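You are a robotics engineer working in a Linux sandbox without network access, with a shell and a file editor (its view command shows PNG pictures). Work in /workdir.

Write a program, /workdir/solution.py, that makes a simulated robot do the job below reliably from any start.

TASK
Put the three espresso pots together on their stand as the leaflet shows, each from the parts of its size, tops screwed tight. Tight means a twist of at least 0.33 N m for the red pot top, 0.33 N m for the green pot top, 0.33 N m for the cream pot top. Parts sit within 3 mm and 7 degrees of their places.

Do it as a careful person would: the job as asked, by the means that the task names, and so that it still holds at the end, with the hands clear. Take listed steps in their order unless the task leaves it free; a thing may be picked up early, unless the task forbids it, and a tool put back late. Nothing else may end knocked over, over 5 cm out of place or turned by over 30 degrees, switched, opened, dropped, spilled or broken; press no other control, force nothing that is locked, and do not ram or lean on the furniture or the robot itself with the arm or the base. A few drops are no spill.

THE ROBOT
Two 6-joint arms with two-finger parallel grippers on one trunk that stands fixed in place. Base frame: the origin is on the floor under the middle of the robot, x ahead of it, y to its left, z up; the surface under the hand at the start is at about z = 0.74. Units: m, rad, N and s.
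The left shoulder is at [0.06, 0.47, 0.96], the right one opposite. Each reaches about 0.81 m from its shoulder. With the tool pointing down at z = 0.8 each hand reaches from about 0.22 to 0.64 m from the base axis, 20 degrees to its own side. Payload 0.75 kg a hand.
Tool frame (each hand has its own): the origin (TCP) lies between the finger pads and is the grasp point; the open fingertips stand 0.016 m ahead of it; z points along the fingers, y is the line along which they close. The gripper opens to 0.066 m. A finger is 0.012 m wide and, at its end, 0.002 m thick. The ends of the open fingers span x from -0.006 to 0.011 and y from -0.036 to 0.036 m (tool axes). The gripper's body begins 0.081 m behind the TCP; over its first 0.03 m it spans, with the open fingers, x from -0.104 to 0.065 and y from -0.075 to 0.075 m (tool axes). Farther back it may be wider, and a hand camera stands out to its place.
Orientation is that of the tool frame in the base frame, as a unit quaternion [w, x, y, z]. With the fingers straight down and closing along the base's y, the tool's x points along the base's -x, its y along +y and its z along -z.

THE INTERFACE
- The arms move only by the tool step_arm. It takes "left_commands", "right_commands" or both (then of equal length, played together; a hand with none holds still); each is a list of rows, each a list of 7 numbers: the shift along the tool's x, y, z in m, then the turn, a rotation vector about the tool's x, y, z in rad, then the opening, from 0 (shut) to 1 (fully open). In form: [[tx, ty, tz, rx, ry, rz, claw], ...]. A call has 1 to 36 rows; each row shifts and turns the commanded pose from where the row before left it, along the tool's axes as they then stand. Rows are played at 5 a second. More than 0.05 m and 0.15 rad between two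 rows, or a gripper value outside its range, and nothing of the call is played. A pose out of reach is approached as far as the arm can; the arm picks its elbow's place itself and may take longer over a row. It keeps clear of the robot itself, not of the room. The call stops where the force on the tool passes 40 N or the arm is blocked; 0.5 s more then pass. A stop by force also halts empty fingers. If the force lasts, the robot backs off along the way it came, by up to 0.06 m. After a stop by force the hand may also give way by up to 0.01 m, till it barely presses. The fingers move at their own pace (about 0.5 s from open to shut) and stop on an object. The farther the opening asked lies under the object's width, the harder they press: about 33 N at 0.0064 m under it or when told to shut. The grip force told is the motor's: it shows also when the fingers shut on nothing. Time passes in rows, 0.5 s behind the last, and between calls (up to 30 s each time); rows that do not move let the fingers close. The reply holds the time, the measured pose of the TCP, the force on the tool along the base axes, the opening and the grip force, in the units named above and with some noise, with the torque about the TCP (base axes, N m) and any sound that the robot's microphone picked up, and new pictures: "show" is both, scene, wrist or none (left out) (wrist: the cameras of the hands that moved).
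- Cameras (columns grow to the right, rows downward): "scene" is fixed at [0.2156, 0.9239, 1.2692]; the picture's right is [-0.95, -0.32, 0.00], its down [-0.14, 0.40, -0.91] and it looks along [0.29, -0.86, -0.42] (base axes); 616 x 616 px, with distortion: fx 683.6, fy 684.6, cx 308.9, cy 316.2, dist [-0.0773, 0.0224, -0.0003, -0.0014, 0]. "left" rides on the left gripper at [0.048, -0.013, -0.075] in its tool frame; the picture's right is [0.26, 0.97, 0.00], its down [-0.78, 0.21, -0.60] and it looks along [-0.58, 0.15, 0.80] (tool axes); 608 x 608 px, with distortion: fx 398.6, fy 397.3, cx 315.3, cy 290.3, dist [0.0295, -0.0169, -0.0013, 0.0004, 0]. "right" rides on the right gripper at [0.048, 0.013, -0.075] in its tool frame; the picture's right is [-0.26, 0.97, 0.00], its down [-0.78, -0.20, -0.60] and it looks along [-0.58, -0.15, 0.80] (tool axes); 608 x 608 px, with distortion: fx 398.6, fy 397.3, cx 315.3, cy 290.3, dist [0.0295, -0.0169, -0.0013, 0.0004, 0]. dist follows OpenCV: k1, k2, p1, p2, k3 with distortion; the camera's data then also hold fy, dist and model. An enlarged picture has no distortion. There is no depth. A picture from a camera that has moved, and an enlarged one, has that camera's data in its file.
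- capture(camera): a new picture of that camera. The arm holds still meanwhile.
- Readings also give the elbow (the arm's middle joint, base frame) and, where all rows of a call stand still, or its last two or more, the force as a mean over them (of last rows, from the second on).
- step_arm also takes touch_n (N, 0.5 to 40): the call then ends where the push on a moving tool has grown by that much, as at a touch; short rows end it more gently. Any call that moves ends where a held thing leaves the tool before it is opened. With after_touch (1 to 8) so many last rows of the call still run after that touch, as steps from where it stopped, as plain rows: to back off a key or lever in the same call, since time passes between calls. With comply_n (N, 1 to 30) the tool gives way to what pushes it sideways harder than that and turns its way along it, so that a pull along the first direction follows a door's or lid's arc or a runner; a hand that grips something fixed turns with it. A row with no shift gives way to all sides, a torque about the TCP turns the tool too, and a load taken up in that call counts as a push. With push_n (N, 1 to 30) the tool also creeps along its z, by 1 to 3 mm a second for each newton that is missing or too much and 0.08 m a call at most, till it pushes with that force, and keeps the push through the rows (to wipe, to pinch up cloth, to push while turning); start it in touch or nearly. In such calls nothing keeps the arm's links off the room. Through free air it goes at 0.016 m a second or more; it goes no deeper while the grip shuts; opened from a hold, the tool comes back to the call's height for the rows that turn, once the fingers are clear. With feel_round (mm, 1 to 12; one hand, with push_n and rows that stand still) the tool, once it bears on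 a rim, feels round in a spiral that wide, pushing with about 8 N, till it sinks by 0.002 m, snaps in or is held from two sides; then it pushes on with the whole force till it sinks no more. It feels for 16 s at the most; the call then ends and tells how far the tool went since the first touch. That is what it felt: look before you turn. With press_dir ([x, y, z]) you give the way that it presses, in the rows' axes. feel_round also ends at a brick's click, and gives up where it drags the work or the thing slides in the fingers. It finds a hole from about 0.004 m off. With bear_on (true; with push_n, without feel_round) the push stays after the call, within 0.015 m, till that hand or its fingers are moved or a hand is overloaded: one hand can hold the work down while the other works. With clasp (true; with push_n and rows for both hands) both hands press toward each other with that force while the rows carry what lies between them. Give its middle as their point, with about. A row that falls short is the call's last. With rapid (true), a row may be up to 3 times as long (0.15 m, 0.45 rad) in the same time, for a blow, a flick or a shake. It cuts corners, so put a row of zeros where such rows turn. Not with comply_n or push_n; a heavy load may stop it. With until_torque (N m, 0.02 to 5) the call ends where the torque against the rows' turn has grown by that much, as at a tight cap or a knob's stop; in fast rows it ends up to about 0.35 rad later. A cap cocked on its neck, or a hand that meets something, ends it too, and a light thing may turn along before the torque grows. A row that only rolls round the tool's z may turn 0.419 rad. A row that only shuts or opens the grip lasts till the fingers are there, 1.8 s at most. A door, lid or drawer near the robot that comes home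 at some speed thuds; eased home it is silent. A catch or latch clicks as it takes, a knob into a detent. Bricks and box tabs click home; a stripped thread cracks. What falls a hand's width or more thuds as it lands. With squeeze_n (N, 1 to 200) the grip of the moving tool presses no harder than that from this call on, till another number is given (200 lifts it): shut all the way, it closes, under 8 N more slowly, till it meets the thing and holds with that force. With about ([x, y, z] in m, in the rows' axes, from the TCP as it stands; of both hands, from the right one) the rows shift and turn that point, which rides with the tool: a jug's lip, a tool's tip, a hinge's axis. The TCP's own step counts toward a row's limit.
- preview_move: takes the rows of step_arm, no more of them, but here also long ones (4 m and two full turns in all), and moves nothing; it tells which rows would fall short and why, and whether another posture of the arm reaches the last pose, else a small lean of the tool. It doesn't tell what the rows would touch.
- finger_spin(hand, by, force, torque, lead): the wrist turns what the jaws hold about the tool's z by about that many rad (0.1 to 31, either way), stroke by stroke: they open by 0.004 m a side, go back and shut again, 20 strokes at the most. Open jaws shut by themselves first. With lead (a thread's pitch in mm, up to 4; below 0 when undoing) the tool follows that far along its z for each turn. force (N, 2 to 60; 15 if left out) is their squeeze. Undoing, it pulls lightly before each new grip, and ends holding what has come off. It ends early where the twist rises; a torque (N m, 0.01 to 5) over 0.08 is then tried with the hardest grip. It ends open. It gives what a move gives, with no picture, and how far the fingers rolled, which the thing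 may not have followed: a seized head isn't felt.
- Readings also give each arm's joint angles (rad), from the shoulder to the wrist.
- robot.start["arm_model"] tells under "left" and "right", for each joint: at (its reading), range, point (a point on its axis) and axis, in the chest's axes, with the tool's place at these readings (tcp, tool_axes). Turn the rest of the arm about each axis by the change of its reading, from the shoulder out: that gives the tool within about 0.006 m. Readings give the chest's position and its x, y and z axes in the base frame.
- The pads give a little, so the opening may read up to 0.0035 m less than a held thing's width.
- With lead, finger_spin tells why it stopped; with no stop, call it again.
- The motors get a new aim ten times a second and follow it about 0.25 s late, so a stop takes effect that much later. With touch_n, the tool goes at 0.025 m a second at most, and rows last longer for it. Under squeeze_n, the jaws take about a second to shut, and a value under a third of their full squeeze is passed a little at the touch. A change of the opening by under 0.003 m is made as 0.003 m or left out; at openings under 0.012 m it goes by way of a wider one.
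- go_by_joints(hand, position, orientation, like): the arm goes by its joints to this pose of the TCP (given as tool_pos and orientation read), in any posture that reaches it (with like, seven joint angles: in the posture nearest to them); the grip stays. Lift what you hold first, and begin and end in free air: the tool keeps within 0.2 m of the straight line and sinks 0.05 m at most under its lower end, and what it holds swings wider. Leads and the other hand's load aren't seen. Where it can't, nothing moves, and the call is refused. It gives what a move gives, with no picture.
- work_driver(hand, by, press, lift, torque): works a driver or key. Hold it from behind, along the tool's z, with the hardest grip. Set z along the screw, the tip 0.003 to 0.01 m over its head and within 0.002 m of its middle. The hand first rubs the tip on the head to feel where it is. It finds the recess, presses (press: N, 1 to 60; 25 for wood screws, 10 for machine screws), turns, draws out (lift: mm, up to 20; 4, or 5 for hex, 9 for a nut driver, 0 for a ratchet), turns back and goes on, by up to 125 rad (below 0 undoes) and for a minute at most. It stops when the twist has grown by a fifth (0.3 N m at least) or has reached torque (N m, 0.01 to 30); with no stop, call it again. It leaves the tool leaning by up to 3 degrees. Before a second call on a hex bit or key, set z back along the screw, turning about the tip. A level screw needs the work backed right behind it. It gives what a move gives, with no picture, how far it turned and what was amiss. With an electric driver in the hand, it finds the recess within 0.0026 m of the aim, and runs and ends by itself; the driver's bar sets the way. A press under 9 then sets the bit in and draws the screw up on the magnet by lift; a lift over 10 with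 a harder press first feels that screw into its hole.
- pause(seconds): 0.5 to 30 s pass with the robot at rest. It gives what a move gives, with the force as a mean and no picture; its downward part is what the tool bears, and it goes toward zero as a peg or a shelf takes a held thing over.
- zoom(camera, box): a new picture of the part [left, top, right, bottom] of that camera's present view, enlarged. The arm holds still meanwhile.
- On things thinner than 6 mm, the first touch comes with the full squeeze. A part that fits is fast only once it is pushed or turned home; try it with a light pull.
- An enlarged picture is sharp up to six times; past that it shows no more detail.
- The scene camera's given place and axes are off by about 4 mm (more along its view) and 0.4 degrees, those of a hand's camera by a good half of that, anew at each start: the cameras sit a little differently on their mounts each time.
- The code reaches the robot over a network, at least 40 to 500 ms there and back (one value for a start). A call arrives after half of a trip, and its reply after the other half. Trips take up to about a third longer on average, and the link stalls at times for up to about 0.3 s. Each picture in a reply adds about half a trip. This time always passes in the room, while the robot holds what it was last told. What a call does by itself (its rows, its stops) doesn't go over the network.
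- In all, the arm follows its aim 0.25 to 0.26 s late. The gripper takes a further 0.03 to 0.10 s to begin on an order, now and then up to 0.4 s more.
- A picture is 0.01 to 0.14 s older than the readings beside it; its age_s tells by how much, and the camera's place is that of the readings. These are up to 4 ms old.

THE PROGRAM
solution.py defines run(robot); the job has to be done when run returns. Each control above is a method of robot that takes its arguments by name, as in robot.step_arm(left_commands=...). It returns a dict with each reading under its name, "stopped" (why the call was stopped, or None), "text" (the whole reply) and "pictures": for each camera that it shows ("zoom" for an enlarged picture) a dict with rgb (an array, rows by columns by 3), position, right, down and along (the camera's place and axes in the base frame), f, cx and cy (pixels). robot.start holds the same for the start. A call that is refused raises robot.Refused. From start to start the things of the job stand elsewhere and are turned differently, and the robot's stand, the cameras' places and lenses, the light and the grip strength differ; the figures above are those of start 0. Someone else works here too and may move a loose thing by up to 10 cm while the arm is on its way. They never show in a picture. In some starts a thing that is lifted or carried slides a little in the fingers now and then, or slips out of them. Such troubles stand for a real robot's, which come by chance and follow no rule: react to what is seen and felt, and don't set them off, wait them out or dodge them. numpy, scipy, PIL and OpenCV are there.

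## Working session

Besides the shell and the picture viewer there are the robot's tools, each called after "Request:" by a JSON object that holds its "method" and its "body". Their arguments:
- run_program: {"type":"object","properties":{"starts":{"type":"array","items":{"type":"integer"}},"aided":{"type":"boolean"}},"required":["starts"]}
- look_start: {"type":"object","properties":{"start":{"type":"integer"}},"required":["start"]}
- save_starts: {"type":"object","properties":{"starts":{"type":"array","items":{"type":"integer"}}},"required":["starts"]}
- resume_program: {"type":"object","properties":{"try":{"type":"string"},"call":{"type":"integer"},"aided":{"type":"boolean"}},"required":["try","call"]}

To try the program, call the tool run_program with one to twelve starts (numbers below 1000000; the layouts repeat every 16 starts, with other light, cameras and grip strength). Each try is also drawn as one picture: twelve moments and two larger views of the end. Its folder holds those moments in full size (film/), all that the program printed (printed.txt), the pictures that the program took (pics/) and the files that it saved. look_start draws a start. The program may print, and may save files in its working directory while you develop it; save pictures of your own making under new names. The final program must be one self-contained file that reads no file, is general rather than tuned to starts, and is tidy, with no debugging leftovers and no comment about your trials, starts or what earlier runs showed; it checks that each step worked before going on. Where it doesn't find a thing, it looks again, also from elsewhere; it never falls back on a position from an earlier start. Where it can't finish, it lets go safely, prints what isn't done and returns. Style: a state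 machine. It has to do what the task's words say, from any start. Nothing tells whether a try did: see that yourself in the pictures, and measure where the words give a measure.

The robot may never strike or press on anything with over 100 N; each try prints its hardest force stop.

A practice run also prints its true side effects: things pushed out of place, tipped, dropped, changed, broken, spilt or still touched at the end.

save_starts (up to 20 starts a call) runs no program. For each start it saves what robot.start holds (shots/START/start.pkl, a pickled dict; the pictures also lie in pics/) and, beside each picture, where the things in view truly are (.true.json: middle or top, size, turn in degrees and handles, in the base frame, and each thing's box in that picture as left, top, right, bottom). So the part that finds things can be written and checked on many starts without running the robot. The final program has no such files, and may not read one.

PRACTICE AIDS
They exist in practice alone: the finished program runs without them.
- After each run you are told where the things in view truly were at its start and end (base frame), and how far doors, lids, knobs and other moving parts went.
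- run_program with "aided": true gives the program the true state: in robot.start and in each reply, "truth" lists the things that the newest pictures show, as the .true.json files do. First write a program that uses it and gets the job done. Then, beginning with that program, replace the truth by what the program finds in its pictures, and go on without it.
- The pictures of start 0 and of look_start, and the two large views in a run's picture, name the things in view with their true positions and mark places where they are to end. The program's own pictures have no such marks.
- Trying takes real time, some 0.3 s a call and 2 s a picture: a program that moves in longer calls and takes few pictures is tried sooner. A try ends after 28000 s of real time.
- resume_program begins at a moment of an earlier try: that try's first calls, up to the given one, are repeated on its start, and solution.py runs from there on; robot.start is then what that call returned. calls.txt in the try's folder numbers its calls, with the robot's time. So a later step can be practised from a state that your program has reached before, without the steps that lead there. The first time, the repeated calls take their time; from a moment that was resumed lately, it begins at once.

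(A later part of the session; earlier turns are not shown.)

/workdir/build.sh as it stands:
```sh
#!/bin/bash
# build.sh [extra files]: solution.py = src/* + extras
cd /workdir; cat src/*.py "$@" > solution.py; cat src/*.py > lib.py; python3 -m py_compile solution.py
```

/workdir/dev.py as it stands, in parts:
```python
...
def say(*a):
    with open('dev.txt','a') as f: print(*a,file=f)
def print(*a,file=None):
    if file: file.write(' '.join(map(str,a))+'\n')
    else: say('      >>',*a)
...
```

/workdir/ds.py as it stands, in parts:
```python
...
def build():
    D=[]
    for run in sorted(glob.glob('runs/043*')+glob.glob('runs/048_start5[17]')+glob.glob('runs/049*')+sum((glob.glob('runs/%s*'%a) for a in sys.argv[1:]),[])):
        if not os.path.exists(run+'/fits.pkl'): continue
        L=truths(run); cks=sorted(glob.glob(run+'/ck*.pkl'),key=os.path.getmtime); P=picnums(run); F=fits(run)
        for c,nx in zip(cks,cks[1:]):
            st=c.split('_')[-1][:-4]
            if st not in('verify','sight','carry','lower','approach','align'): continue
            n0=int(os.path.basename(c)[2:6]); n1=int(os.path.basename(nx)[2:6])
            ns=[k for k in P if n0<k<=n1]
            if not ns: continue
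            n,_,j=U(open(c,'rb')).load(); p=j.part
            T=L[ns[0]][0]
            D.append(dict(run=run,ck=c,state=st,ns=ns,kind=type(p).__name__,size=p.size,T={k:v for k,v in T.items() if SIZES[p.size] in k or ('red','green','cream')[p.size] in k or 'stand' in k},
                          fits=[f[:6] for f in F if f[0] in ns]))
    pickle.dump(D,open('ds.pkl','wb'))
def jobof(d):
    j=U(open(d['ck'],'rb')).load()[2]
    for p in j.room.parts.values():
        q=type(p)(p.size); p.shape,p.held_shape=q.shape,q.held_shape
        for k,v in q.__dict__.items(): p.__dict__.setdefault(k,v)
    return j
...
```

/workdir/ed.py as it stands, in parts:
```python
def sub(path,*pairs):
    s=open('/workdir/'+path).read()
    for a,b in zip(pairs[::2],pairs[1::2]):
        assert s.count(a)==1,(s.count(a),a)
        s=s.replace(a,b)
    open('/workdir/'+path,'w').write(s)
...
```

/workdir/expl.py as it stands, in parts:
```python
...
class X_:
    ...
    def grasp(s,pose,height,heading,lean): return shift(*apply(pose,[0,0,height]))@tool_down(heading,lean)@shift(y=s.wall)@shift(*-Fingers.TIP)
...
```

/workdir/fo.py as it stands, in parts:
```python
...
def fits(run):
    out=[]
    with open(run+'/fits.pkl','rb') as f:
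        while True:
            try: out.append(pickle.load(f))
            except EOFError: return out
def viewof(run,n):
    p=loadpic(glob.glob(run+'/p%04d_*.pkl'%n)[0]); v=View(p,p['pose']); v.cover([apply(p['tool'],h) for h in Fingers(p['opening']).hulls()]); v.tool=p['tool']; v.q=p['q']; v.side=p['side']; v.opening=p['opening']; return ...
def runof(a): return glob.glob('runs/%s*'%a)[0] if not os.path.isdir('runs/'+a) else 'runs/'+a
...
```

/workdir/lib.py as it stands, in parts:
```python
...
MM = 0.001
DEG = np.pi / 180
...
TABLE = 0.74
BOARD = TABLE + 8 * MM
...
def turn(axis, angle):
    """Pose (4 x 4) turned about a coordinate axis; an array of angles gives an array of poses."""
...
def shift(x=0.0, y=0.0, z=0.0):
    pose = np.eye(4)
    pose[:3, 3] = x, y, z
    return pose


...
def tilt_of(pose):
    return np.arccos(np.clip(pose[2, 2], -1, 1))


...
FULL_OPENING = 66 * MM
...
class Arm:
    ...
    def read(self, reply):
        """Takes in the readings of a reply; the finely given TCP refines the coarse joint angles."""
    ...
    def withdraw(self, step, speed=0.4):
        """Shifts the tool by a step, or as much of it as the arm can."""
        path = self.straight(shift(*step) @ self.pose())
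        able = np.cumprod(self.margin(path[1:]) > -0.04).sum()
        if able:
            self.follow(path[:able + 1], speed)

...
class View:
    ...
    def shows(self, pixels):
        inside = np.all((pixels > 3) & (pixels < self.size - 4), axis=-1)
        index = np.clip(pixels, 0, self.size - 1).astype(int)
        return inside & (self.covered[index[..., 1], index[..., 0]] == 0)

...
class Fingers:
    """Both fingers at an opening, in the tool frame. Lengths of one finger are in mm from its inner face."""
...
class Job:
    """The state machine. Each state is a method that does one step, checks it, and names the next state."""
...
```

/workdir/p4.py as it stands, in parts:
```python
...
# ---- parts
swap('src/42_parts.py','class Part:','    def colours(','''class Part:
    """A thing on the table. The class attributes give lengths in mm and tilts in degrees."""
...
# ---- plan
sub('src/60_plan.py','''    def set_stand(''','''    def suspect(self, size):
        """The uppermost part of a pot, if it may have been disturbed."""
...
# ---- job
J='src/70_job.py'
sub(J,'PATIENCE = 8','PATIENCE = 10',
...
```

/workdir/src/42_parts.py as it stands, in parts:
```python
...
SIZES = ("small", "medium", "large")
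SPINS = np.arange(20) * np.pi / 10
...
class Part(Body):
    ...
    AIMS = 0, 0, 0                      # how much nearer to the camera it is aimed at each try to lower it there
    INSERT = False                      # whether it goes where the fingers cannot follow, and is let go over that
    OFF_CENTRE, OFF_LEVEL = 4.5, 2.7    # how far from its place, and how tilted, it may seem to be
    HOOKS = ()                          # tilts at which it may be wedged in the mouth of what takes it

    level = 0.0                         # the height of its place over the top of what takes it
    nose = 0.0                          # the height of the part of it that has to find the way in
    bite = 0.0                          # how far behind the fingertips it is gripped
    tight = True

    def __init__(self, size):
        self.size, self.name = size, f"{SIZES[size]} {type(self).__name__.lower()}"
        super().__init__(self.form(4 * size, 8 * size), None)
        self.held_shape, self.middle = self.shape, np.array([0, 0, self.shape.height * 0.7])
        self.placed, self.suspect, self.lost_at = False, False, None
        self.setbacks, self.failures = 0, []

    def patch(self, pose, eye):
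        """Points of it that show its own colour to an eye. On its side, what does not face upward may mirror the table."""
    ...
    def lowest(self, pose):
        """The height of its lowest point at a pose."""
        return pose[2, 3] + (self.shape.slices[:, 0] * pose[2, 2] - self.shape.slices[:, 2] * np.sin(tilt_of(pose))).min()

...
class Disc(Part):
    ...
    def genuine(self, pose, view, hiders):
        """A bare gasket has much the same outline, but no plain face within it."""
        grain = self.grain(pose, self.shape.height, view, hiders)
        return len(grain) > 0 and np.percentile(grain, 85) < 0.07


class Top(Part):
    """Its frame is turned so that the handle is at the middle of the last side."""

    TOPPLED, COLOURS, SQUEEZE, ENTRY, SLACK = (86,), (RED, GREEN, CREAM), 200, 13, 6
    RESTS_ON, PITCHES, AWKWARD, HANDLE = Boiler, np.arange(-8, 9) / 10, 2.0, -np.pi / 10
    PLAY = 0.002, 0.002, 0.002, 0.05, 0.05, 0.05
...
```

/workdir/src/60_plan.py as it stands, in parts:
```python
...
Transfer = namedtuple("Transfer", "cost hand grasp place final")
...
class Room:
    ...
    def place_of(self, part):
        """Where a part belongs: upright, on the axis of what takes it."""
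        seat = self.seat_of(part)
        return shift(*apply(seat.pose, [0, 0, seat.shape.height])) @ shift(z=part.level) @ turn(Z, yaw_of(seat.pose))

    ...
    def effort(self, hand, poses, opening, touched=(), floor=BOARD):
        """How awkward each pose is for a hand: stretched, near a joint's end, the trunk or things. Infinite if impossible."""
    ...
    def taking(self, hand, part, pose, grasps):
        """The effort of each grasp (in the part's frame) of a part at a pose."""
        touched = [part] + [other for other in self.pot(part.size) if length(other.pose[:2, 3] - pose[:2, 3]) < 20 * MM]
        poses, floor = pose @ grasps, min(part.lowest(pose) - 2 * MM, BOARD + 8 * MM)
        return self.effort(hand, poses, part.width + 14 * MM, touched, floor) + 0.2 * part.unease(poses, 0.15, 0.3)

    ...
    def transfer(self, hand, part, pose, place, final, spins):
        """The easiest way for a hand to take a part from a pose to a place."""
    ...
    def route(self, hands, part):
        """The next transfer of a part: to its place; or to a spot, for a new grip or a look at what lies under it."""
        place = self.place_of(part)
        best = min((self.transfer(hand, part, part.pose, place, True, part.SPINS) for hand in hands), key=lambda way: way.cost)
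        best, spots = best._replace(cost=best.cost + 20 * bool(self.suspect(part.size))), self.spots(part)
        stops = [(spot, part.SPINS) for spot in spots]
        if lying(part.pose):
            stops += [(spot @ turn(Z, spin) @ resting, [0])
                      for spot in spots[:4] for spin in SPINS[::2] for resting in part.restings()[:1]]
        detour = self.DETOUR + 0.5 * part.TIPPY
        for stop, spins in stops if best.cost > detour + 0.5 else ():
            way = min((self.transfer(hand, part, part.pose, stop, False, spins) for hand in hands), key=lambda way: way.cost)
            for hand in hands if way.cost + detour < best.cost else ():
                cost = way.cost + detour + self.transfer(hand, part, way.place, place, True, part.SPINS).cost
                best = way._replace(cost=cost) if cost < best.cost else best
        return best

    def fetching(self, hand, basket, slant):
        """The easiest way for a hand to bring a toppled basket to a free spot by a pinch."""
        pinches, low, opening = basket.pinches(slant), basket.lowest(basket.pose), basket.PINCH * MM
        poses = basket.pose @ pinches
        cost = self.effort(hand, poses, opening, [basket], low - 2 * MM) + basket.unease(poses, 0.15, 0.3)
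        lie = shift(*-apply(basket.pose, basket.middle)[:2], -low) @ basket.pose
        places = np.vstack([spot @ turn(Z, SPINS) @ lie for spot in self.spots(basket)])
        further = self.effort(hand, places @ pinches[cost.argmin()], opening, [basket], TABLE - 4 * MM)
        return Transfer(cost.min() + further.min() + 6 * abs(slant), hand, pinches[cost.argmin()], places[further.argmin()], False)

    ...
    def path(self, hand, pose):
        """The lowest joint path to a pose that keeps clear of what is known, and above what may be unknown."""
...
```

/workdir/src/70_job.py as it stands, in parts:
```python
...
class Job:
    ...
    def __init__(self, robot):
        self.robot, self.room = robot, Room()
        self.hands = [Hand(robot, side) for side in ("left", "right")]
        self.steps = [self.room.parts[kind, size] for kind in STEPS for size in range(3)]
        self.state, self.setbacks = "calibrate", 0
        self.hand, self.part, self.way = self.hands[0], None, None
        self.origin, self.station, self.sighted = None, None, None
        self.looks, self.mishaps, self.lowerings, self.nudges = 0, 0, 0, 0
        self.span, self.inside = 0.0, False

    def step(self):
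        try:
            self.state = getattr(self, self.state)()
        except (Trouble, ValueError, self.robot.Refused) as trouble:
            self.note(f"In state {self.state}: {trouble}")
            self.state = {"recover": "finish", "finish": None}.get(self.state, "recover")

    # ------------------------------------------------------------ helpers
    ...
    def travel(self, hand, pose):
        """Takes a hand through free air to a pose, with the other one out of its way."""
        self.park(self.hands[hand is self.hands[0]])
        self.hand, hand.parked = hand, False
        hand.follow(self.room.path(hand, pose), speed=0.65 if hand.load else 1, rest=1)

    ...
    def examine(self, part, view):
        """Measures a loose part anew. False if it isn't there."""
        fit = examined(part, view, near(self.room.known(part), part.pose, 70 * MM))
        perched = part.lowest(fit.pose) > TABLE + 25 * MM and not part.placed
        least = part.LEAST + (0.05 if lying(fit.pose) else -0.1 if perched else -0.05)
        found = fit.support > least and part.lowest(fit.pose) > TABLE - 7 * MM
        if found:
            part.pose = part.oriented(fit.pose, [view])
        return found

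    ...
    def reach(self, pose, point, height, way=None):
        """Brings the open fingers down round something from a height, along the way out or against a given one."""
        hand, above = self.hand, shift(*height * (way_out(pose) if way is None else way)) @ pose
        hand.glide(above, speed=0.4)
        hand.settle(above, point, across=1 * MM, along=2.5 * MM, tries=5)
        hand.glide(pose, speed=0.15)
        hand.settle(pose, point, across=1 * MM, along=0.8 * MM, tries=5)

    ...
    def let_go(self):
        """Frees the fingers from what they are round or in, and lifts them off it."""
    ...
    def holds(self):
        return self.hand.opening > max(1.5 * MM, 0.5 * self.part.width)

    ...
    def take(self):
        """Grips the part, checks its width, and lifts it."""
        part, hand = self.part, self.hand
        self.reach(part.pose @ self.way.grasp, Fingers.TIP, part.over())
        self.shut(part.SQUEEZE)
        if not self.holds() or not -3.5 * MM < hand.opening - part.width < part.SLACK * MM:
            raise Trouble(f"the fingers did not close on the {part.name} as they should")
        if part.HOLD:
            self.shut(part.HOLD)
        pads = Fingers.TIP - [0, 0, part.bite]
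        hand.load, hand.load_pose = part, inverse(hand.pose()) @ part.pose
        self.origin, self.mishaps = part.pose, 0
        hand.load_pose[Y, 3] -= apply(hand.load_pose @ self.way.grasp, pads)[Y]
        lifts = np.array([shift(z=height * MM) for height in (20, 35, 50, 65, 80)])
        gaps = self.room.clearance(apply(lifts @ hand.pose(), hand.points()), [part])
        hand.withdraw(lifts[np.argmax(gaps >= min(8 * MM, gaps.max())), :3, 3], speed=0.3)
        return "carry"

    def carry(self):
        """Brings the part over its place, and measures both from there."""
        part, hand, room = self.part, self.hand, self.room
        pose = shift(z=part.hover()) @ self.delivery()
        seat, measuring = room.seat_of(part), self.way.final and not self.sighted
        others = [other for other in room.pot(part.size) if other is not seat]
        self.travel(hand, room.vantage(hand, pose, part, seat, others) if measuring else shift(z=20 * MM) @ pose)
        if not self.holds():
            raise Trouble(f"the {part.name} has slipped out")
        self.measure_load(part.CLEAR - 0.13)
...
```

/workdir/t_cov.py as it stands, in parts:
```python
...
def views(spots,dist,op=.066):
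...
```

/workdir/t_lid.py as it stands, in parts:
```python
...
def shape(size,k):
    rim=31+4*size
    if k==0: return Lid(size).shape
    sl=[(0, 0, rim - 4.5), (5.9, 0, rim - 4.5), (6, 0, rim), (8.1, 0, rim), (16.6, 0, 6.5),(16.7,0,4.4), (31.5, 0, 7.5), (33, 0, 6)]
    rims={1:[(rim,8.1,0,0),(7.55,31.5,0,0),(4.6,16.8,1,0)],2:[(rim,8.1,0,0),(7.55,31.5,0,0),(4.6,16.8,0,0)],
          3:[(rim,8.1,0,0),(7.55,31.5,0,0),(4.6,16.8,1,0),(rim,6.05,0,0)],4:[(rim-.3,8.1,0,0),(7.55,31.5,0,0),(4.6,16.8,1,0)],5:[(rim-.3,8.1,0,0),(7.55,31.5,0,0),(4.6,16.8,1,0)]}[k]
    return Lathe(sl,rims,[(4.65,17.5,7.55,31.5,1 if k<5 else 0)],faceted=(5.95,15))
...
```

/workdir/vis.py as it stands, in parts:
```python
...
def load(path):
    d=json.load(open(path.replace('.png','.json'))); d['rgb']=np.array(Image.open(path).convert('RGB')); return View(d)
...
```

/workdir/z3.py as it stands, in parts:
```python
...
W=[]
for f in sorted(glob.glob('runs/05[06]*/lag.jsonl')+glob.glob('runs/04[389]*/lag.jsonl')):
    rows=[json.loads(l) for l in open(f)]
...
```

View /workdir/v/a.png

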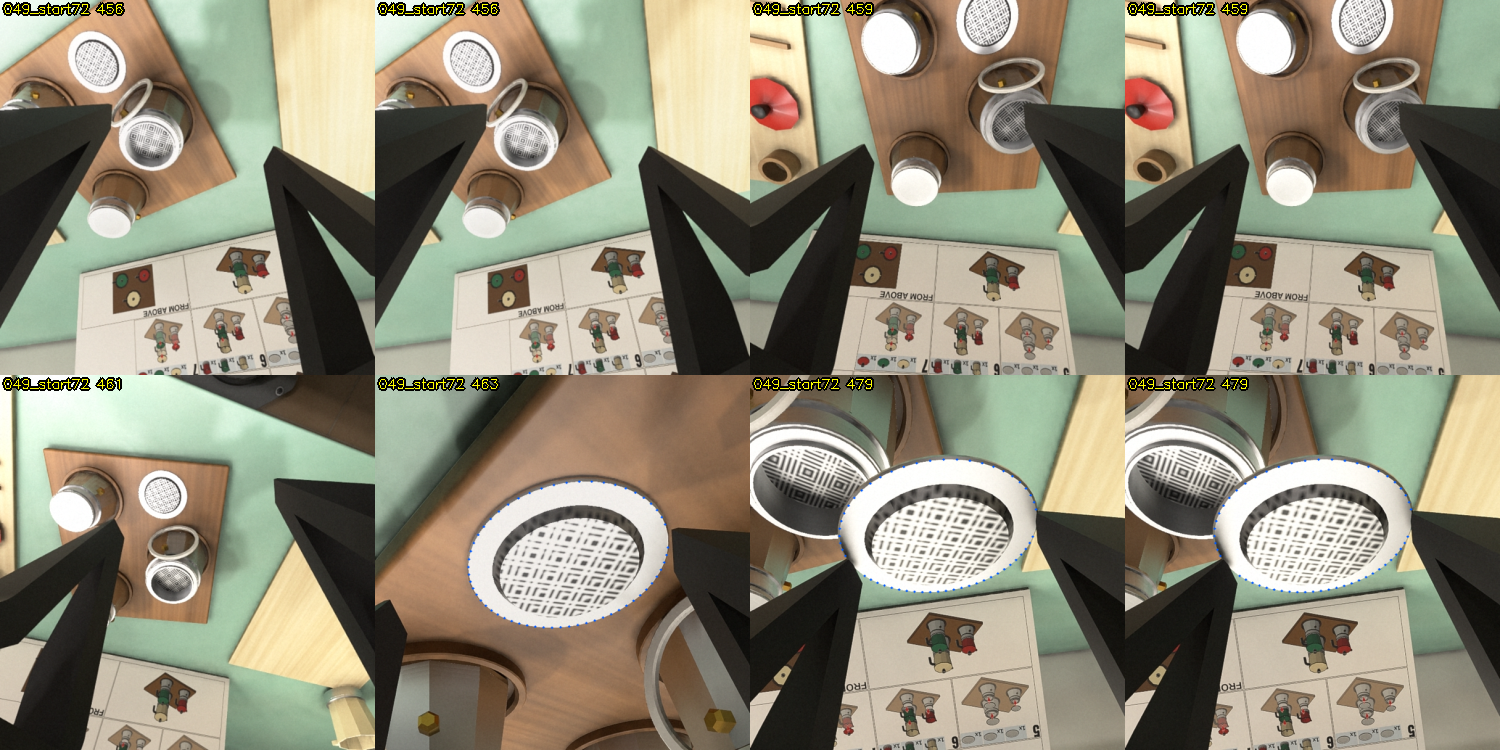

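```bash
cd /workdir; python3 - <<'E'
from ed import *
sub('src/42_parts.py','''    tight = True

''','''    tight, flipped = True, False

''','''        return len(grain) > 0 and np.percentile(grain, 85) < 0.07
''','''        return len(grain) > 0 and np.percentile(grain, 85) < 0.07

    def oriented(self, pose, views):
        """After a fall it may lie upside down: its outline is the same then, but its sieve shows."""
        grain = self.grain(pose, self.shape.height, views[0], ())
        self.flipped = self.lost_at is not None and len(grain) > 100 and np.percentile(grain, 70) > 0.12
        return pose
''')
sub('src/60_plan.py','''        place = self.place_of(part)
        best = min((self.transfer(hand, part, part.pose, place, True''','''        if part.flipped:
            return min((self.flipping(hand, part) for hand in hands), key=lambda way: way.cost)
        place = self.place_of(part)
        best = min((self.transfer(hand, part, part.pose, place, True''','''    def fetching(''','''    def flipping(self, hand, disc):
        """The easiest way for a hand to bring a disc over the bare table, on edge and turned well past the upright."""
        best, spots = Transfer(np.inf, hand, None, None, False), [spot for spot in self.spots(disc) if spot[Z, 3] < BOARD]
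        for pitch in disc.PITCHES[np.abs(disc.PITCHES) > 0.58] if spots else ():
            grasps = disc.grasps(pitch)[0]
            cost = self.taking(hand, disc, disc.pose, grasps)
            for tilt, drop in itertools.product((100, 106, 112, 120), (3, 10, 18)) if cost.min() < best.cost else ():
                slant = turn(Y, np.sign(pitch) * tilt * DEG) @ turn(Z, -SPINS[cost.argmin()]) @ shift(*-disc.middle)
                places = np.vstack([spot @ turn(Z, SPINS) @ shift(z=drop * MM - disc.lowest(slant)) @ slant for spot in spots[:4]])
                further = self.effort(hand, places @ grasps[cost.argmin()], FULL_OPENING, [disc], TABLE)
                total = cost.min() + further.min() + 0.3 * (120 - tilt) + 0.15 * drop
                best = Transfer(total, hand, grasps[cost.argmin()], places[further.argmin()], False) if total < best.cost else best
        return best

    def fetching(''')
sub('src/70_job.py','''        hand.withdraw(lifts[np.argmax(gaps >= min(8 * MM, gaps.max())), :3, 3], speed=0.3)
        return "carry"
''','''        hand.withdraw(lifts[np.argmax(gaps >= min(8 * MM, gaps.max())), :3, 3], speed=0.3)
        return "flip" if part.flipped else "carry"

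    def flip(self):
        """Lets go of a disc that lay upside down, on edge and so leant that it falls the right way up."""
        part, hand, pose = self.part, self.hand, self.way.place @ self.way.grasp
        self.travel(hand, shift(z=30 * MM) @ pose)
        self.reach(pose, Fingers.TIP, 8 * MM)
        part.pose, part.setbacks = self.way.place, part.setbacks + 1
        self.let_go()
        return "locate"
''','''            return "carry"
        if hand.load and not self.holds():''','''            return "carry"
        if hand.load and not self.holds():''')
E
./build.sh >/dev/null
cat > df1.py <<'E'
from ds import *
from fo import viewof, fits
import time
if sys.argv[1]=='g':
  out=[]
  for run in sorted(glob.glob('runs/049*')+glob.glob('runs/05[06]*')):
    if not os.path.exists(run+'/fits.pkl'): continue
    for (n,kind,nm,before,pose,sup,loc) in fits(run):
        if nm.endswith('disc') and kind=='examined' and glob.glob(run+'/p%04d_*.pkl'%n):
            d=Disc(SIZES.index(nm.split()[0])); g=d.grain(pose,d.shape.height,viewof(run,n),())
            if len(g): out.append((round(np.percentile(g,70),3),round(np.percentile(g,50),3),len(g),round(sup,2),run[5:],n))
  out.sort(); print(len(out)); print(*out[-14:],sep='\n')
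  run='runs/049_start72'; pose=[f for f in fits(run) if f[0]==463][0][4]
  for n in (456,459,461): g=Disc(2).grain(pose,4*MM,viewof(run,n),()); print(n,np.percentile(g,[50,70]),len(g))
else:
  j=jobof(dict(ck='runs/049_start72/ck0463_take.pkl')); room=j.room; d=j.part; d.flipped=True
  print(d.pose[:3,3],len(room.bare),BOARD,TABLE,[s[:3,3].round(3).tolist() for s in room.spots(d)])
  for xy in (None,(0.35,-0.3),(0.55,0.1)):
    if xy: d.pose=shift(*xy,TABLE-3*MM)
    for h in j.hands:
      t=time.time(); w=room.flipping(h,d)
      print(h.side,round(w.cost,1),'%.0fs'%(time.time()-t),*(() if w.cost==np.inf else ('pitch',np.arctan2(-w.grasp[2,0],-w.grasp[2,2]).round(2),'tilt',round(tilt_of(w.place)/DEG),'low',round(d.lowest(w.place)-TABLE,4),w.place[:3,3].round(3),(w.place@w.grasp)[:3,2].round(2))),flush=True)
E
(timeout 200 python3 df1.py g > b.txt 2>&1 &); timeout 200 python3 df1.py r; cat b.txt
```

```text
[ 0.36  -0.043  0.751] 42 0.748 0.74 [[0.345, -0.009, 0.752], [0.515, 0.036, 0.752], [0.465, -0.13, 0.752], [0.63, 0.0, 0.74], [0.61, 0.08, 0.74], [0.65, -0.14, 0.74], [0.45, 0.48, 0.74], [0.53, 0.48, 0.74]]
left 6.4 1s pitch -0.75 tilt 112 low 0.018 [0.451 0.478 0.788] [ 0.29 -0.89 -0.36]
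right 6.6 0s pitch -0.75 tilt 112 low 0.018 [ 0.652 -0.138  0.788] [ 0.55  0.76 -0.36]
left inf 0s
right 8.0 0s pitch -0.65 tilt 100 low 0.003 [ 0.652 -0.138  0.774] [ 0.52  0.72 -0.46]
left 7.9 0s pitch -0.65 tilt 100 low 0.003 [0.451 0.477 0.774] [ 0.27 -0.85 -0.46]
right inf 0s
```

```bash
cd /workdir; sleep 15; cat b.txt; python3 - <<'E'
from ed import *
sub('src/60_plan.py','itertools.product((100, 106, 112, 120), (3, 10, 18))','itertools.product((100, 106, 112, 118), (3, 12, 22))','0.3 * (120 - tilt) + 0.15 * drop','0.3 * (118 - tilt) + 0.1 * drop')
E
./build.sh >/dev/null; timeout 200 python3 df1.py r; grep -c . runs/049_start72/calls.txt; python3 - <<'E'
from ds import *
j=U(open('runs/049_start72/ck0454_locate.pkl','rb')).load()[2]
class R:
    start=pickle.load(open('shots/113/start.pkl','rb'))
k=Job(R())
print(set(k.__dict__)-set(j.__dict__), set(k.room.__dict__)-set(j.room.__dict__), set(k.hands[0].__dict__)-set(j.hands[0].__dict__))
for p in j.room.parts.values(): print(p.name,p.placed,p.setbacks,None if p.pose is None else p.pose[:3,3].round(3),set(type(p)(p.size).__dict__)-set(p.__dict__))
E
```

```text
116
(np.float32(0.02), np.float32(0.009), 624, np.float64(0.82), '049_start71', 565)
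(np.float32(0.02), np.float32(0.01), 624, np.float64(0.78), '049_start68', 430)
(np.float32(0.02), np.float32(0.012), 624, np.float64(0.84), '050_start89', 510)
(np.float32(0.022), np.float32(0.012), 624, np.float64(0.75), '050_start80', 452)
(np.float32(0.024), np.float32(0.014), 624, np.float64(0.75), '049_start70', 576)
(np.float32(0.024), np.float32(0.014), 624, np.float64(0.8), '056_start98', 452)
(np.float32(0.025), np.float32(0.013), 624, np.float64(0.8), '050_start93', 379)
(np.float32(0.025), np.float32(0.014), 624, np.float64(0.77), '050_start91', 416)
(np.float32(0.029), np.float32(0.013), 624, np.float64(0.8), '050_start90', 301)
(np.float32(0.034), np.float32(0.019), 624, np.float64(0.74), '049_start74', 394)
(np.float32(0.035), np.float32(0.019), 624, np.float64(0.79), '056_start98', 423)
(np.float32(0.354), np.float32(0.143), 624, np.float64(0.84), '049_start72', 463)
(np.float32(0.385), np.float32(0.187), 624, np.float64(0.64), '049_start69', 607)
(np.float32(0.429), np.float32(0.217), 624, np.float64(0.48), '049_start69', 619)
456 [0.067 0.115] 624
459 [0.118 0.203] 555
461 [0.06  0.102] 624
[ 0.36  -0.043  0.751] 42 0.748 0.74 [[0.345, -0.009, 0.752], [0.515, 0.036, 0.752], [0.465, -0.13, 0.752], [0.63, 0.0, 0.74], [0.61, 0.08, 0.74], [0.65, -0.14, 0.74], [0.45, 0.48, 0.74], [0.53, 0.48, 0.74]]
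left 4.9 1s pitch -0.7 tilt 112 low 0.022 [0.451 0.478 0.792] [ 0.29 -0.9  -0.31]
right 5.1 0s pitch -0.7 tilt 112 low 0.022 [ 0.652 -0.138  0.792] [ 0.56  0.77 -0.31]
left inf 0s
right 6.7 0s pitch -0.6 tilt 106 low 0.022 [ 0.652 -0.138  0.792] [ 0.56  0.77 -0.32]
left 6.6 0s pitch -0.6 tilt 106 low 0.022 [0.451 0.477 0.792] [ 0.29 -0.9  -0.32]
right inf 0s
1300
{'mishaps', 'nudges'} set() {'balance'}
small boiler True 0 [ 0.395 -0.127  0.751] {'suspect'}
medium boiler True 0 [ 0.528 -0.092  0.751] {'suspect'}
large boiler True 0 [ 0.437 -0.002  0.752] {'suspect'}
small basket True 0 [ 0.393 -0.126  0.759] {'suspect'}
medium basket True 0 [ 0.529 -0.089  0.76 ] {'suspect'}
large basket True 0 [ 0.437 -0.002  0.761] {'suspect'}
small gasket True 2 [ 0.393 -0.127  0.802] {'suspect'}
medium gasket True 0 [ 0.529 -0.089  0.81 ] {'suspect'}
large gasket True 0 [ 0.437 -0.002  0.819] {'suspect'}
small disc True 0 [ 0.393 -0.126  0.802] {'suspect'}
medium disc True 1 [ 0.529 -0.088  0.811] {'suspect'}
large disc False 2 [ 0.434 -0.011  0.883] {'suspect'}
small top False 0 [0.341 0.426 0.741] {'suspect'}
medium top False 0 [0.465 0.37  0.748] {'suspect'}
large top False 0 [0.617 0.395 0.746] {'suspect'}
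small lid False 0 [ 0.487 -0.269  0.748] {'suspect'}
medium lid False 0 [ 0.462 -0.558  0.74 ] {'suspect'}
large lid False 0 [ 0.488 -0.357  0.748] {'suspect'}
small cup False 0 [ 0.566 -0.268  0.748] {'suspect'}
medium cup False 0 [ 0.566 -0.357  0.746] {'suspect'}
large cup False 0 [ 0.567 -0.445  0.748] {'suspect'}
```

```bash
cd /workdir; cat > e_h.py <<'E'

RESUME='049_start72/ck0454_locate.pkl'
def HOOK(job):
    job.mishaps=job.nudges=0
    for h in job.hands: h.read(job.robot.start); h.balance=np.ones(3)
    for p in job.room.parts.values():
        q=type(p)(p.size); p.shape,p.held_shape=q.shape,q.held_shape
        for k,v in q.__dict__.items(): p.__dict__.setdefault(k,v)
def STOP_AT(job):
    d=job.room.parts[Disc,2]
    return job.state=='choose' and (d.placed or job.robot.n>570 or d.setbacks>6)
E
./build.sh dev.py e_h.py
```

```text
(no output)
```

Request:
{"method": "resume_program", "body": {"try": "049_start72", "call": 454, "aided": true}}

```text
start 72: the program ran to its end; ended at 1087 s after 104 calls; force stops 0; side effects: none; picture: runs/064_start72/film.png
truly, at the start (base frame, m): pot stand middle [0.453, -0.057, 0.749], turned 14.0 degrees; small pot boiler middle [0.474, 0.209, 0.773], turned -35.0 degrees; small coffee basket middle [0.638, -0.228, 0.754], turned 85.0 degrees; small gasket middle [0.408, -0.36, 0.757], turned -90.0 degrees; small filter disc middle [0.328, -0.448, 0.757], turned -90.0 degrees; red pot lid middle [0.49, -0.272, 0.764], turned -90.0 degrees; medium pot boiler middle [0.607, 0.255, 0.777], turned -124.0 degrees; medium coffee basket middle [0.642, -0.33, 0.756], turned 114.0 degrees; medium gasket middle [0.408, -0.448, 0.757], turned -90.0 degrees; medium filter disc middle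 [0.328, -0.272, 0.757], turned -90.0 degrees; green pot lid middle [0.464, -0.56, 0.756], turned 68.0 degrees; large pot boiler middle [0.319, 0.142, 0.781], turned -88.0 degrees; large coffee basket middle [0.746, -0.402, 0.771], turned -141.0 degrees; large gasket middle [0.408, -0.272, 0.757], turned -90.0 degrees; large filter disc middle [0.328, -0.36, 0.757], turned -90.0 degrees; cream pot lid middle [0.49, -0.36, 0.764], turned -90.0 degrees
truly, at the end (base frame, m): pot stand middle [0.453, -0.057, 0.749], turned 14.0 degrees; small pot boiler middle [0.397, -0.13, 0.777], turned -128.0 degrees; small coffee basket middle [0.397, -0.13, 0.783], turned 30.0 degrees; small gasket middle [0.398, -0.13, 0.805], turned -67.0 degrees; small filter disc middle [0.397, -0.129, 0.806], turned -48.0 degrees; red pot lid middle [0.491, -0.27, 0.764], turned -90.0 degrees; medium pot boiler middle [0.532, -0.092, 0.781], turned 138.0 degrees; medium coffee basket middle [0.532, -0.092, 0.787], turned -177.0 degrees; medium gasket middle [0.532, -0.092, 0.813], turned -120.0 degrees; medium filter disc middle [0.533, -0.092, 0.814], turned -148.0 degrees; green pot lid middle [0.464, -0.56, 0.756], turned 68.0 degrees; large pot boiler middle [0.442, -0.005, 0.785], turned -60.0 degrees; large coffee basket middle [0.463, -0.123, 0.77], turned -128.0 degrees; large gasket middle [0.364, -0.028, 0.756], turned -127.0 degrees; large filter disc middle [0.365, -0.047, 0.754], turned -139.0 degrees; cream pot lid middle [0.49, -0.358, 0.764], turned -90.0 degrees
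```

```bash
cd /workdir; cat runs/064_start72/dev.txt | cut -c1-220 | head -150; python3 - <<'E'
import json
last=None
for l in map(json.loads,open('runs/064_start72/log.jsonl')):
    t=[(x['centre'],x.get('tilt')) for x in l.get('truth',[]) or [] if x['name']=='large filter disc']
    if t!=last or l.get('text'): print(l['n'],l['call'],l.get('right_tool_pos'),l.get('left_tool_pos'),l.get('stopped'),t,l.get('text'))
    last=t
E
```

```text
454   locate
454   verify
      examined 456 large disc n40 sup 0.52 [-5.0, 2.9, 1.9] tilt 9.2
      placed_fit 456 large disc n38 sup 0.53 [-2.7, 0.2, -0.0] tilt 0.0
      >> The large disc is not seen in its place.
      offset [0.0, 0.0, 0.0] verify False True TRUE [-76.0, -42.0, -67.6] tilt 180 yaw -139.0 (0)
456   verify
      examined 458 large disc n41 sup 0.67 [-5.9, 10.2, 7.9] tilt 0.9
      placed_fit 458 large disc n39 sup 0.61 [-2.8, 2.6, 0.7] tilt 5.7
      >> The large disc is not seen in its place.
      !! locate None open 0.0
      offset [0.0, 0.0, 0.0] locate False True TRUE [-76.0, -42.0, -67.6] tilt 180 yaw -139.0 (0)
458   locate
465   verify
      examined 467 large gasket n94 sup 0.58 [-1.8, -1.0, -2.2] tilt 0.6
      placed_fit 467 large gasket n94 sup 0.58 [-1.8, -1.0, -2.1] tilt 0.7
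      seat_fit 467 large basket n120 sup 0.75 [-1.0, -0.5, 0.1] tilt 0.0
      >> The large gasket is not seen in its place.
      offset [0.0, 0.0, 0.0] verify False True TRUE [-38.0, -13.0, -32.8] tilt 76 yaw -50.0 (0)
467   verify
      examined 469 large gasket n120 sup 0.38 [-4.3, -7.9, 6.9] tilt 10.9
      placed_fit 469 large gasket n87 sup 0.60 [-1.1, -1.0, -2.9] tilt 0.1
      seat_fit 469 large basket n120 sup 0.68 [-0.8, -0.5, 0.1] tilt 0.0
      >> The large gasket is not seen in its place.
      !! locate None open 66.0
      offset [0.0, 0.0, 0.0] locate False True TRUE [-38.0, -13.0, -32.8] tilt 76 yaw -50.0 (0)
469   locate
      cpu 9 s
476 == approach large gasket right cost 2.21 final False pitch 0.35 at [430.0, -4.6, 821.2]
      examined 479 large gasket n107 sup 0.32 [-2.0, -7.5, 0.9] tilt 11.2
      >> The large gasket is not where it was.
      !! locate None open 18.4
479   locate
479   verify
      examined 481 large gasket n95 sup 0.43 [-7.4, -5.7, 10.3] tilt 4.8
      placed_fit 481 large gasket n72 sup 0.58 [-0.5, -0.8, -2.3] tilt 0.8
      seat_fit 481 large basket n95 sup 0.75 [0.2, -0.3, 0.0] tilt 0.0
      >> The large gasket is not seen in its place.
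      offset [0.0, 0.0, 0.0] verify False True TRUE [-38.0, -13.0, -32.8] tilt 76 yaw -50.0 (0)
481   verify
      examined 483 large gasket n100 sup 0.39 [-5.1, -7.8, 7.2] tilt 10.6
      placed_fit 483 large gasket n80 sup 0.41 [-2.4, -1.3, 0.7] tilt 5.6
      seat_fit 483 large basket n101 sup 0.67 [-1.4, -0.4, 0.0] tilt 0.0
      >> The large gasket is not seen in its place.
      !! locate None open 18.4
      offset [0.0, 0.0, 0.0] locate False True TRUE [-38.0, -13.0, -32.8] tilt 76 yaw -50.0 (0)
483   locate
      cpu 10 s
490 == approach large gasket left cost 2.30 final False pitch 0.25 at [431.0, 2.0, 821.0]
      examined 492 large gasket n25 sup 0.65 [3.2, -2.5, -2.7] tilt 4.9
492 == approach large gasket right cost 4.28 final False pitch 0.25 at [434.2, -0.5, 818.3]
      examined 495 large gasket n7 sup 0.39 [2.7, -0.7, -5.2] tilt 4.9
495   align
      flat_fit 497 large gasket n11 sup 0.24 [0.0, -0.9, -0.4] tilt 4.8
497   take
      >> In state take: the fingers did not close on the large gasket as they should
      !! recover None open 6.5
502   recover
506 == approach large gasket left cost 5.30 final False pitch 0.25 at [436.9, -1.1, 813.1]
      examined 509 large gasket n43 sup 0.50 [-1.1, 0.1, 1.7] tilt 3.9
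509 == approach large gasket left cost 5.44 final False pitch 0.35 at [436.0, -0.9, 814.8]
      examined 511 large gasket n46 sup 0.69 [-0.7, -0.2, 1.2] tilt 0.7
511   take
      >> In state take: the fingers did not close on the large gasket as they should
      !! recover None open 6.1
517   recover
521 == approach large gasket left cost 5.47 final False pitch 0.30 at [435.3, -1.1, 816.0]
      examined 523 large gasket n72 sup 0.41 [-0.0, -0.1, 1.5] tilt 2.4
523   align
      flat_fit 525 large gasket n65 sup 0.45 [-0.0, -0.5, -0.8] tilt 0.6
525   take
      >> In state take: the fingers did not close on the large gasket as they should
      !! recover None open 6.5
536   recover
540 == approach large gasket right cost 5.53 final False pitch 0.35 at [435.4, -1.7, 816.7]
      examined 543 large gasket n70 sup 0.41 [1.1, -0.2, -0.8] tilt 1.1
543   take
      open 5.4 of 4.5
552   carry
      held_fit 554 large gasket n127 sup 0.23 [-0.1, -1.0, 1.2] tilt 1.1
      >> In state carry: the large gasket is not seen well in the fingers
      !! recover None open 6.5
554   recover
      >> In state recover: the right arm was stopped: stopped in row 3 (right hand): the held thing left the tool; the commanded pose is now the measured one
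557   finish
      >> Not done: the large gasket is not in its place.
      >> Not done: the large disc is not in its place.
      >> Not done: the small top is not in its place.
      >> Not done: the medium top is not in its place.
      >> Not done: the large top is not in its place.
      >> Not done: the small lid is not in its place.
      >> Not done: the medium lid is not in its place.
      >> Not done: the large lid is not in its place.
455 step_arm [0.302, -0.48, 1.0299] [0.379, 0.0293, 0.9951] None [([0.365, -0.047, 0.754], 180)] None
557 step_arm [0.4885, -0.1413, 0.8235] [0.309, 0.471, 1.0321] stopped in row 3 (right hand): the held thing left the tool; the commanded pose is now the measured one [([0.365, -0.047, 0.754], 180)] ['stopped in row 3 (right hand): the held thing left the tool; the commanded pose is now the measured one']
```

```bash
cd /workdir; python3 - <<'E'
from ed import *
sub('src/70_job.py','''            self.state = getattr(self, self.state)()
''','''            self.state, self.stalls = getattr(self, self.state)(), 0
''','''            self.state = {"recover": "finish", "finish": None}.get(self.state, "recover")
''','''            self.stalls += 1
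            self.state = None if self.state == "finish" else "recover" if self.stalls < 4 else "finish"
''','''        self.state, self.setbacks = "calibrate", 0
''','''        self.state, self.setbacks, self.stalls = "calibrate", 0, 0
''')
E
cat > e_h.py <<'E'

RESUME='049_start72/ck0454_locate.pkl'
def HOOK(job):
    job.mishaps=job.nudges=job.stalls=0; job.looks=3
    for h in job.hands: h.read(job.robot.start); h.balance=np.ones(3)
    for p in job.room.parts.values():
        q=type(p)(p.size); p.shape,p.held_shape=q.shape,q.held_shape
        for k,v in q.__dict__.items(): p.__dict__.setdefault(k,v)
    Job.doubt=lambda s:None
def STOP_AT(job):
    d=job.room.parts[Disc,2]
    say('        flipped',d.flipped)
    return job.state=='carry' or job.state=='choose' and (d.placed or job.robot.n>540 or d.setbacks>6)
E
./build.sh dev.py e_h.py
```

```text
(no output)
```

Request:
{"method": "resume_program", "body": {"try": "049_start72", "call": 454, "aided": true}}

```text
start 72: the program ran to its end; ended at 955 s after 62 calls; force stops 0; side effects: none; picture: runs/065_start72/film.png
truly, at the start (base frame, m): pot stand middle [0.453, -0.057, 0.749], turned 14.0 degrees; small pot boiler middle [0.474, 0.209, 0.773], turned -35.0 degrees; small coffee basket middle [0.638, -0.228, 0.754], turned 85.0 degrees; small gasket middle [0.408, -0.36, 0.757], turned -90.0 degrees; small filter disc middle [0.328, -0.448, 0.757], turned -90.0 degrees; red pot lid middle [0.49, -0.272, 0.764], turned -90.0 degrees; medium pot boiler middle [0.607, 0.255, 0.777], turned -124.0 degrees; medium coffee basket middle [0.642, -0.33, 0.756], turned 114.0 degrees; medium gasket middle [0.408, -0.448, 0.757], turned -90.0 degrees; medium filter disc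 middle [0.328, -0.272, 0.757], turned -90.0 degrees; green pot lid middle [0.464, -0.56, 0.756], turned 68.0 degrees; large pot boiler middle [0.319, 0.142, 0.781], turned -88.0 degrees; large coffee basket middle [0.746, -0.402, 0.771], turned -141.0 degrees; large gasket middle [0.408, -0.272, 0.757], turned -90.0 degrees; large filter disc middle [0.328, -0.36, 0.757], turned -90.0 degrees; cream pot lid middle [0.49, -0.36, 0.764], turned -90.0 degrees
truly, at the end (base frame, m): pot stand middle [0.453, -0.057, 0.749], turned 14.0 degrees; small pot boiler middle [0.397, -0.13, 0.777], turned -128.0 degrees; small coffee basket middle [0.397, -0.13, 0.783], turned 30.0 degrees; small gasket middle [0.398, -0.13, 0.805], turned -67.0 degrees; small filter disc middle [0.397, -0.129, 0.806], turned -48.0 degrees; red pot lid middle [0.491, -0.27, 0.764], turned -90.0 degrees; medium pot boiler middle [0.532, -0.092, 0.781], turned 138.0 degrees; medium gasket middle [0.531, -0.092, 0.813], turned -120.0 degrees; medium filter disc middle [0.533, -0.092, 0.814], turned -148.0 degrees; green pot lid middle [0.464, -0.56, 0.756], turned 68.0 degrees; large pot boiler middle [0.441, -0.006, 0.785], turned -57.0 degrees; large coffee basket middle [0.441, -0.006, 0.791], turned -124.0 degrees; large gasket middle [0.403, -0.018, 0.788], turned -50.0 degrees; large filter disc middle [0.363, -0.051, 0.754], turned -143.0 degrees; cream pot lid middle [0.49, -0.358, 0.764], turned -90.0 degrees; red pot top middle [0.342, 0.421, 0.776], turned -150.0 degrees
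```

```bash
cd /workdir; cat runs/065_start72/dev.txt | cut -c1-220 | head -150; python3 - <<'E'
import json
last=None
for l in map(json.loads,open('runs/065_start72/log.jsonl')):
    t=[(x['centre'],x.get('tilt')) for x in l.get('truth',[]) or [] if x['name']=='large filter disc']
    if t!=last or l.get('text'): print(l['n'],l['call'],l.get('right_tool_pos'),l.get('left_tool_pos'),l.get('stopped'),t,l.get('text'))
    last=t
E
```

```text
        flipped False
454   locate
        flipped False
        flipped False
461 == approach large disc right cost 0.41 final True pitch 0.40 at [360.2, -44.3, 748.6]
      examined 463 large disc n57 sup 0.84 [-0.4, 0.7, 1.4] tilt 0.3
        flipped True
463 == approach large disc left cost 4.96 final False pitch 0.70 at [359.8, -43.6, 750.0]
      examined 467 large disc n60 sup 0.85 [-1.2, -0.9, -1.2] tilt 0.3
        flipped True
467   take
      >> In state take: the left arm fell short of its aim
      !! recover None open 66.0
        flipped True
469   recover
        flipped True
        flipped True
473 == approach large disc left cost 5.15 final False pitch 0.70 at [358.7, -44.5, 748.8]
      examined 475 large disc n60 sup 0.85 [1.8, -0.1, -0.6] tilt 0.2
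        flipped True
475   align
      flat_fit 478 large disc n60 sup 0.84 [-1.6, -0.1, 0.5] tilt 0.3
        flipped True
478   take
      unsettled 481 484 [-1.3, 2.8, -5.5, 11.1, 11.4, 3.2]
      >> In state take: the left arm was stopped: stopped in row 3 (left hand): the held thing left the tool; the commanded pose is now the measured one
      !! recover stopped in row 3 (left hand): the held thing left the tool; the commanded pose is now the measured one open 32.1
      open 32.1 of 61.0
        flipped True
486   recover
      !! locate None open 0.7
        flipped True
489   locate
        flipped True
        flipped True
496 == approach large disc right cost 5.34 final False pitch 0.70 at [357.9, -49.0, 748.0]
      >> In state approach: the right arm fell short of its aim
      !! recover None open 66.0
        flipped True
498   recover
        flipped True
        flipped True
502 == approach large disc right cost 5.30 final False pitch 0.70 at [357.9, -49.0, 748.0]
      examined 504 large disc n60 sup 0.85 [0.0, 0.8, 0.5] tilt 0.2
        flipped True
504   align
      >> In state align: the right arm fell short of its aim
      !! recover None open 66.0
        flipped True
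506   recover
        flipped True
        flipped True
510 == approach large disc right cost 5.31 final False pitch 0.75 at [357.9, -48.2, 748.5]
      >> In state approach: the right arm fell short of its aim
      !! recover None open 66.0
        flipped True
512   recover
        flipped True
455 step_arm [0.302, -0.48, 1.0299] [0.3885, 0.0421, 0.9635] None [([0.365, -0.047, 0.754], 180)] None
485 step_arm [0.3021, -0.4799, 1.0248] [0.344, -0.0614, 0.7669] None [([0.363, -0.05, 0.754], 180)] None
486 step_arm [0.3021, -0.4799, 1.0248] [0.3447, -0.0633, 0.7856] stopped in row 3 (left hand): the held thing left the tool; the commanded pose is now the measured one [([0.363, -0.051, 0.754], 180)] ['stopped in row 3 (left hand): the held thing left the tool; the commanded pose is now the measured one']
```

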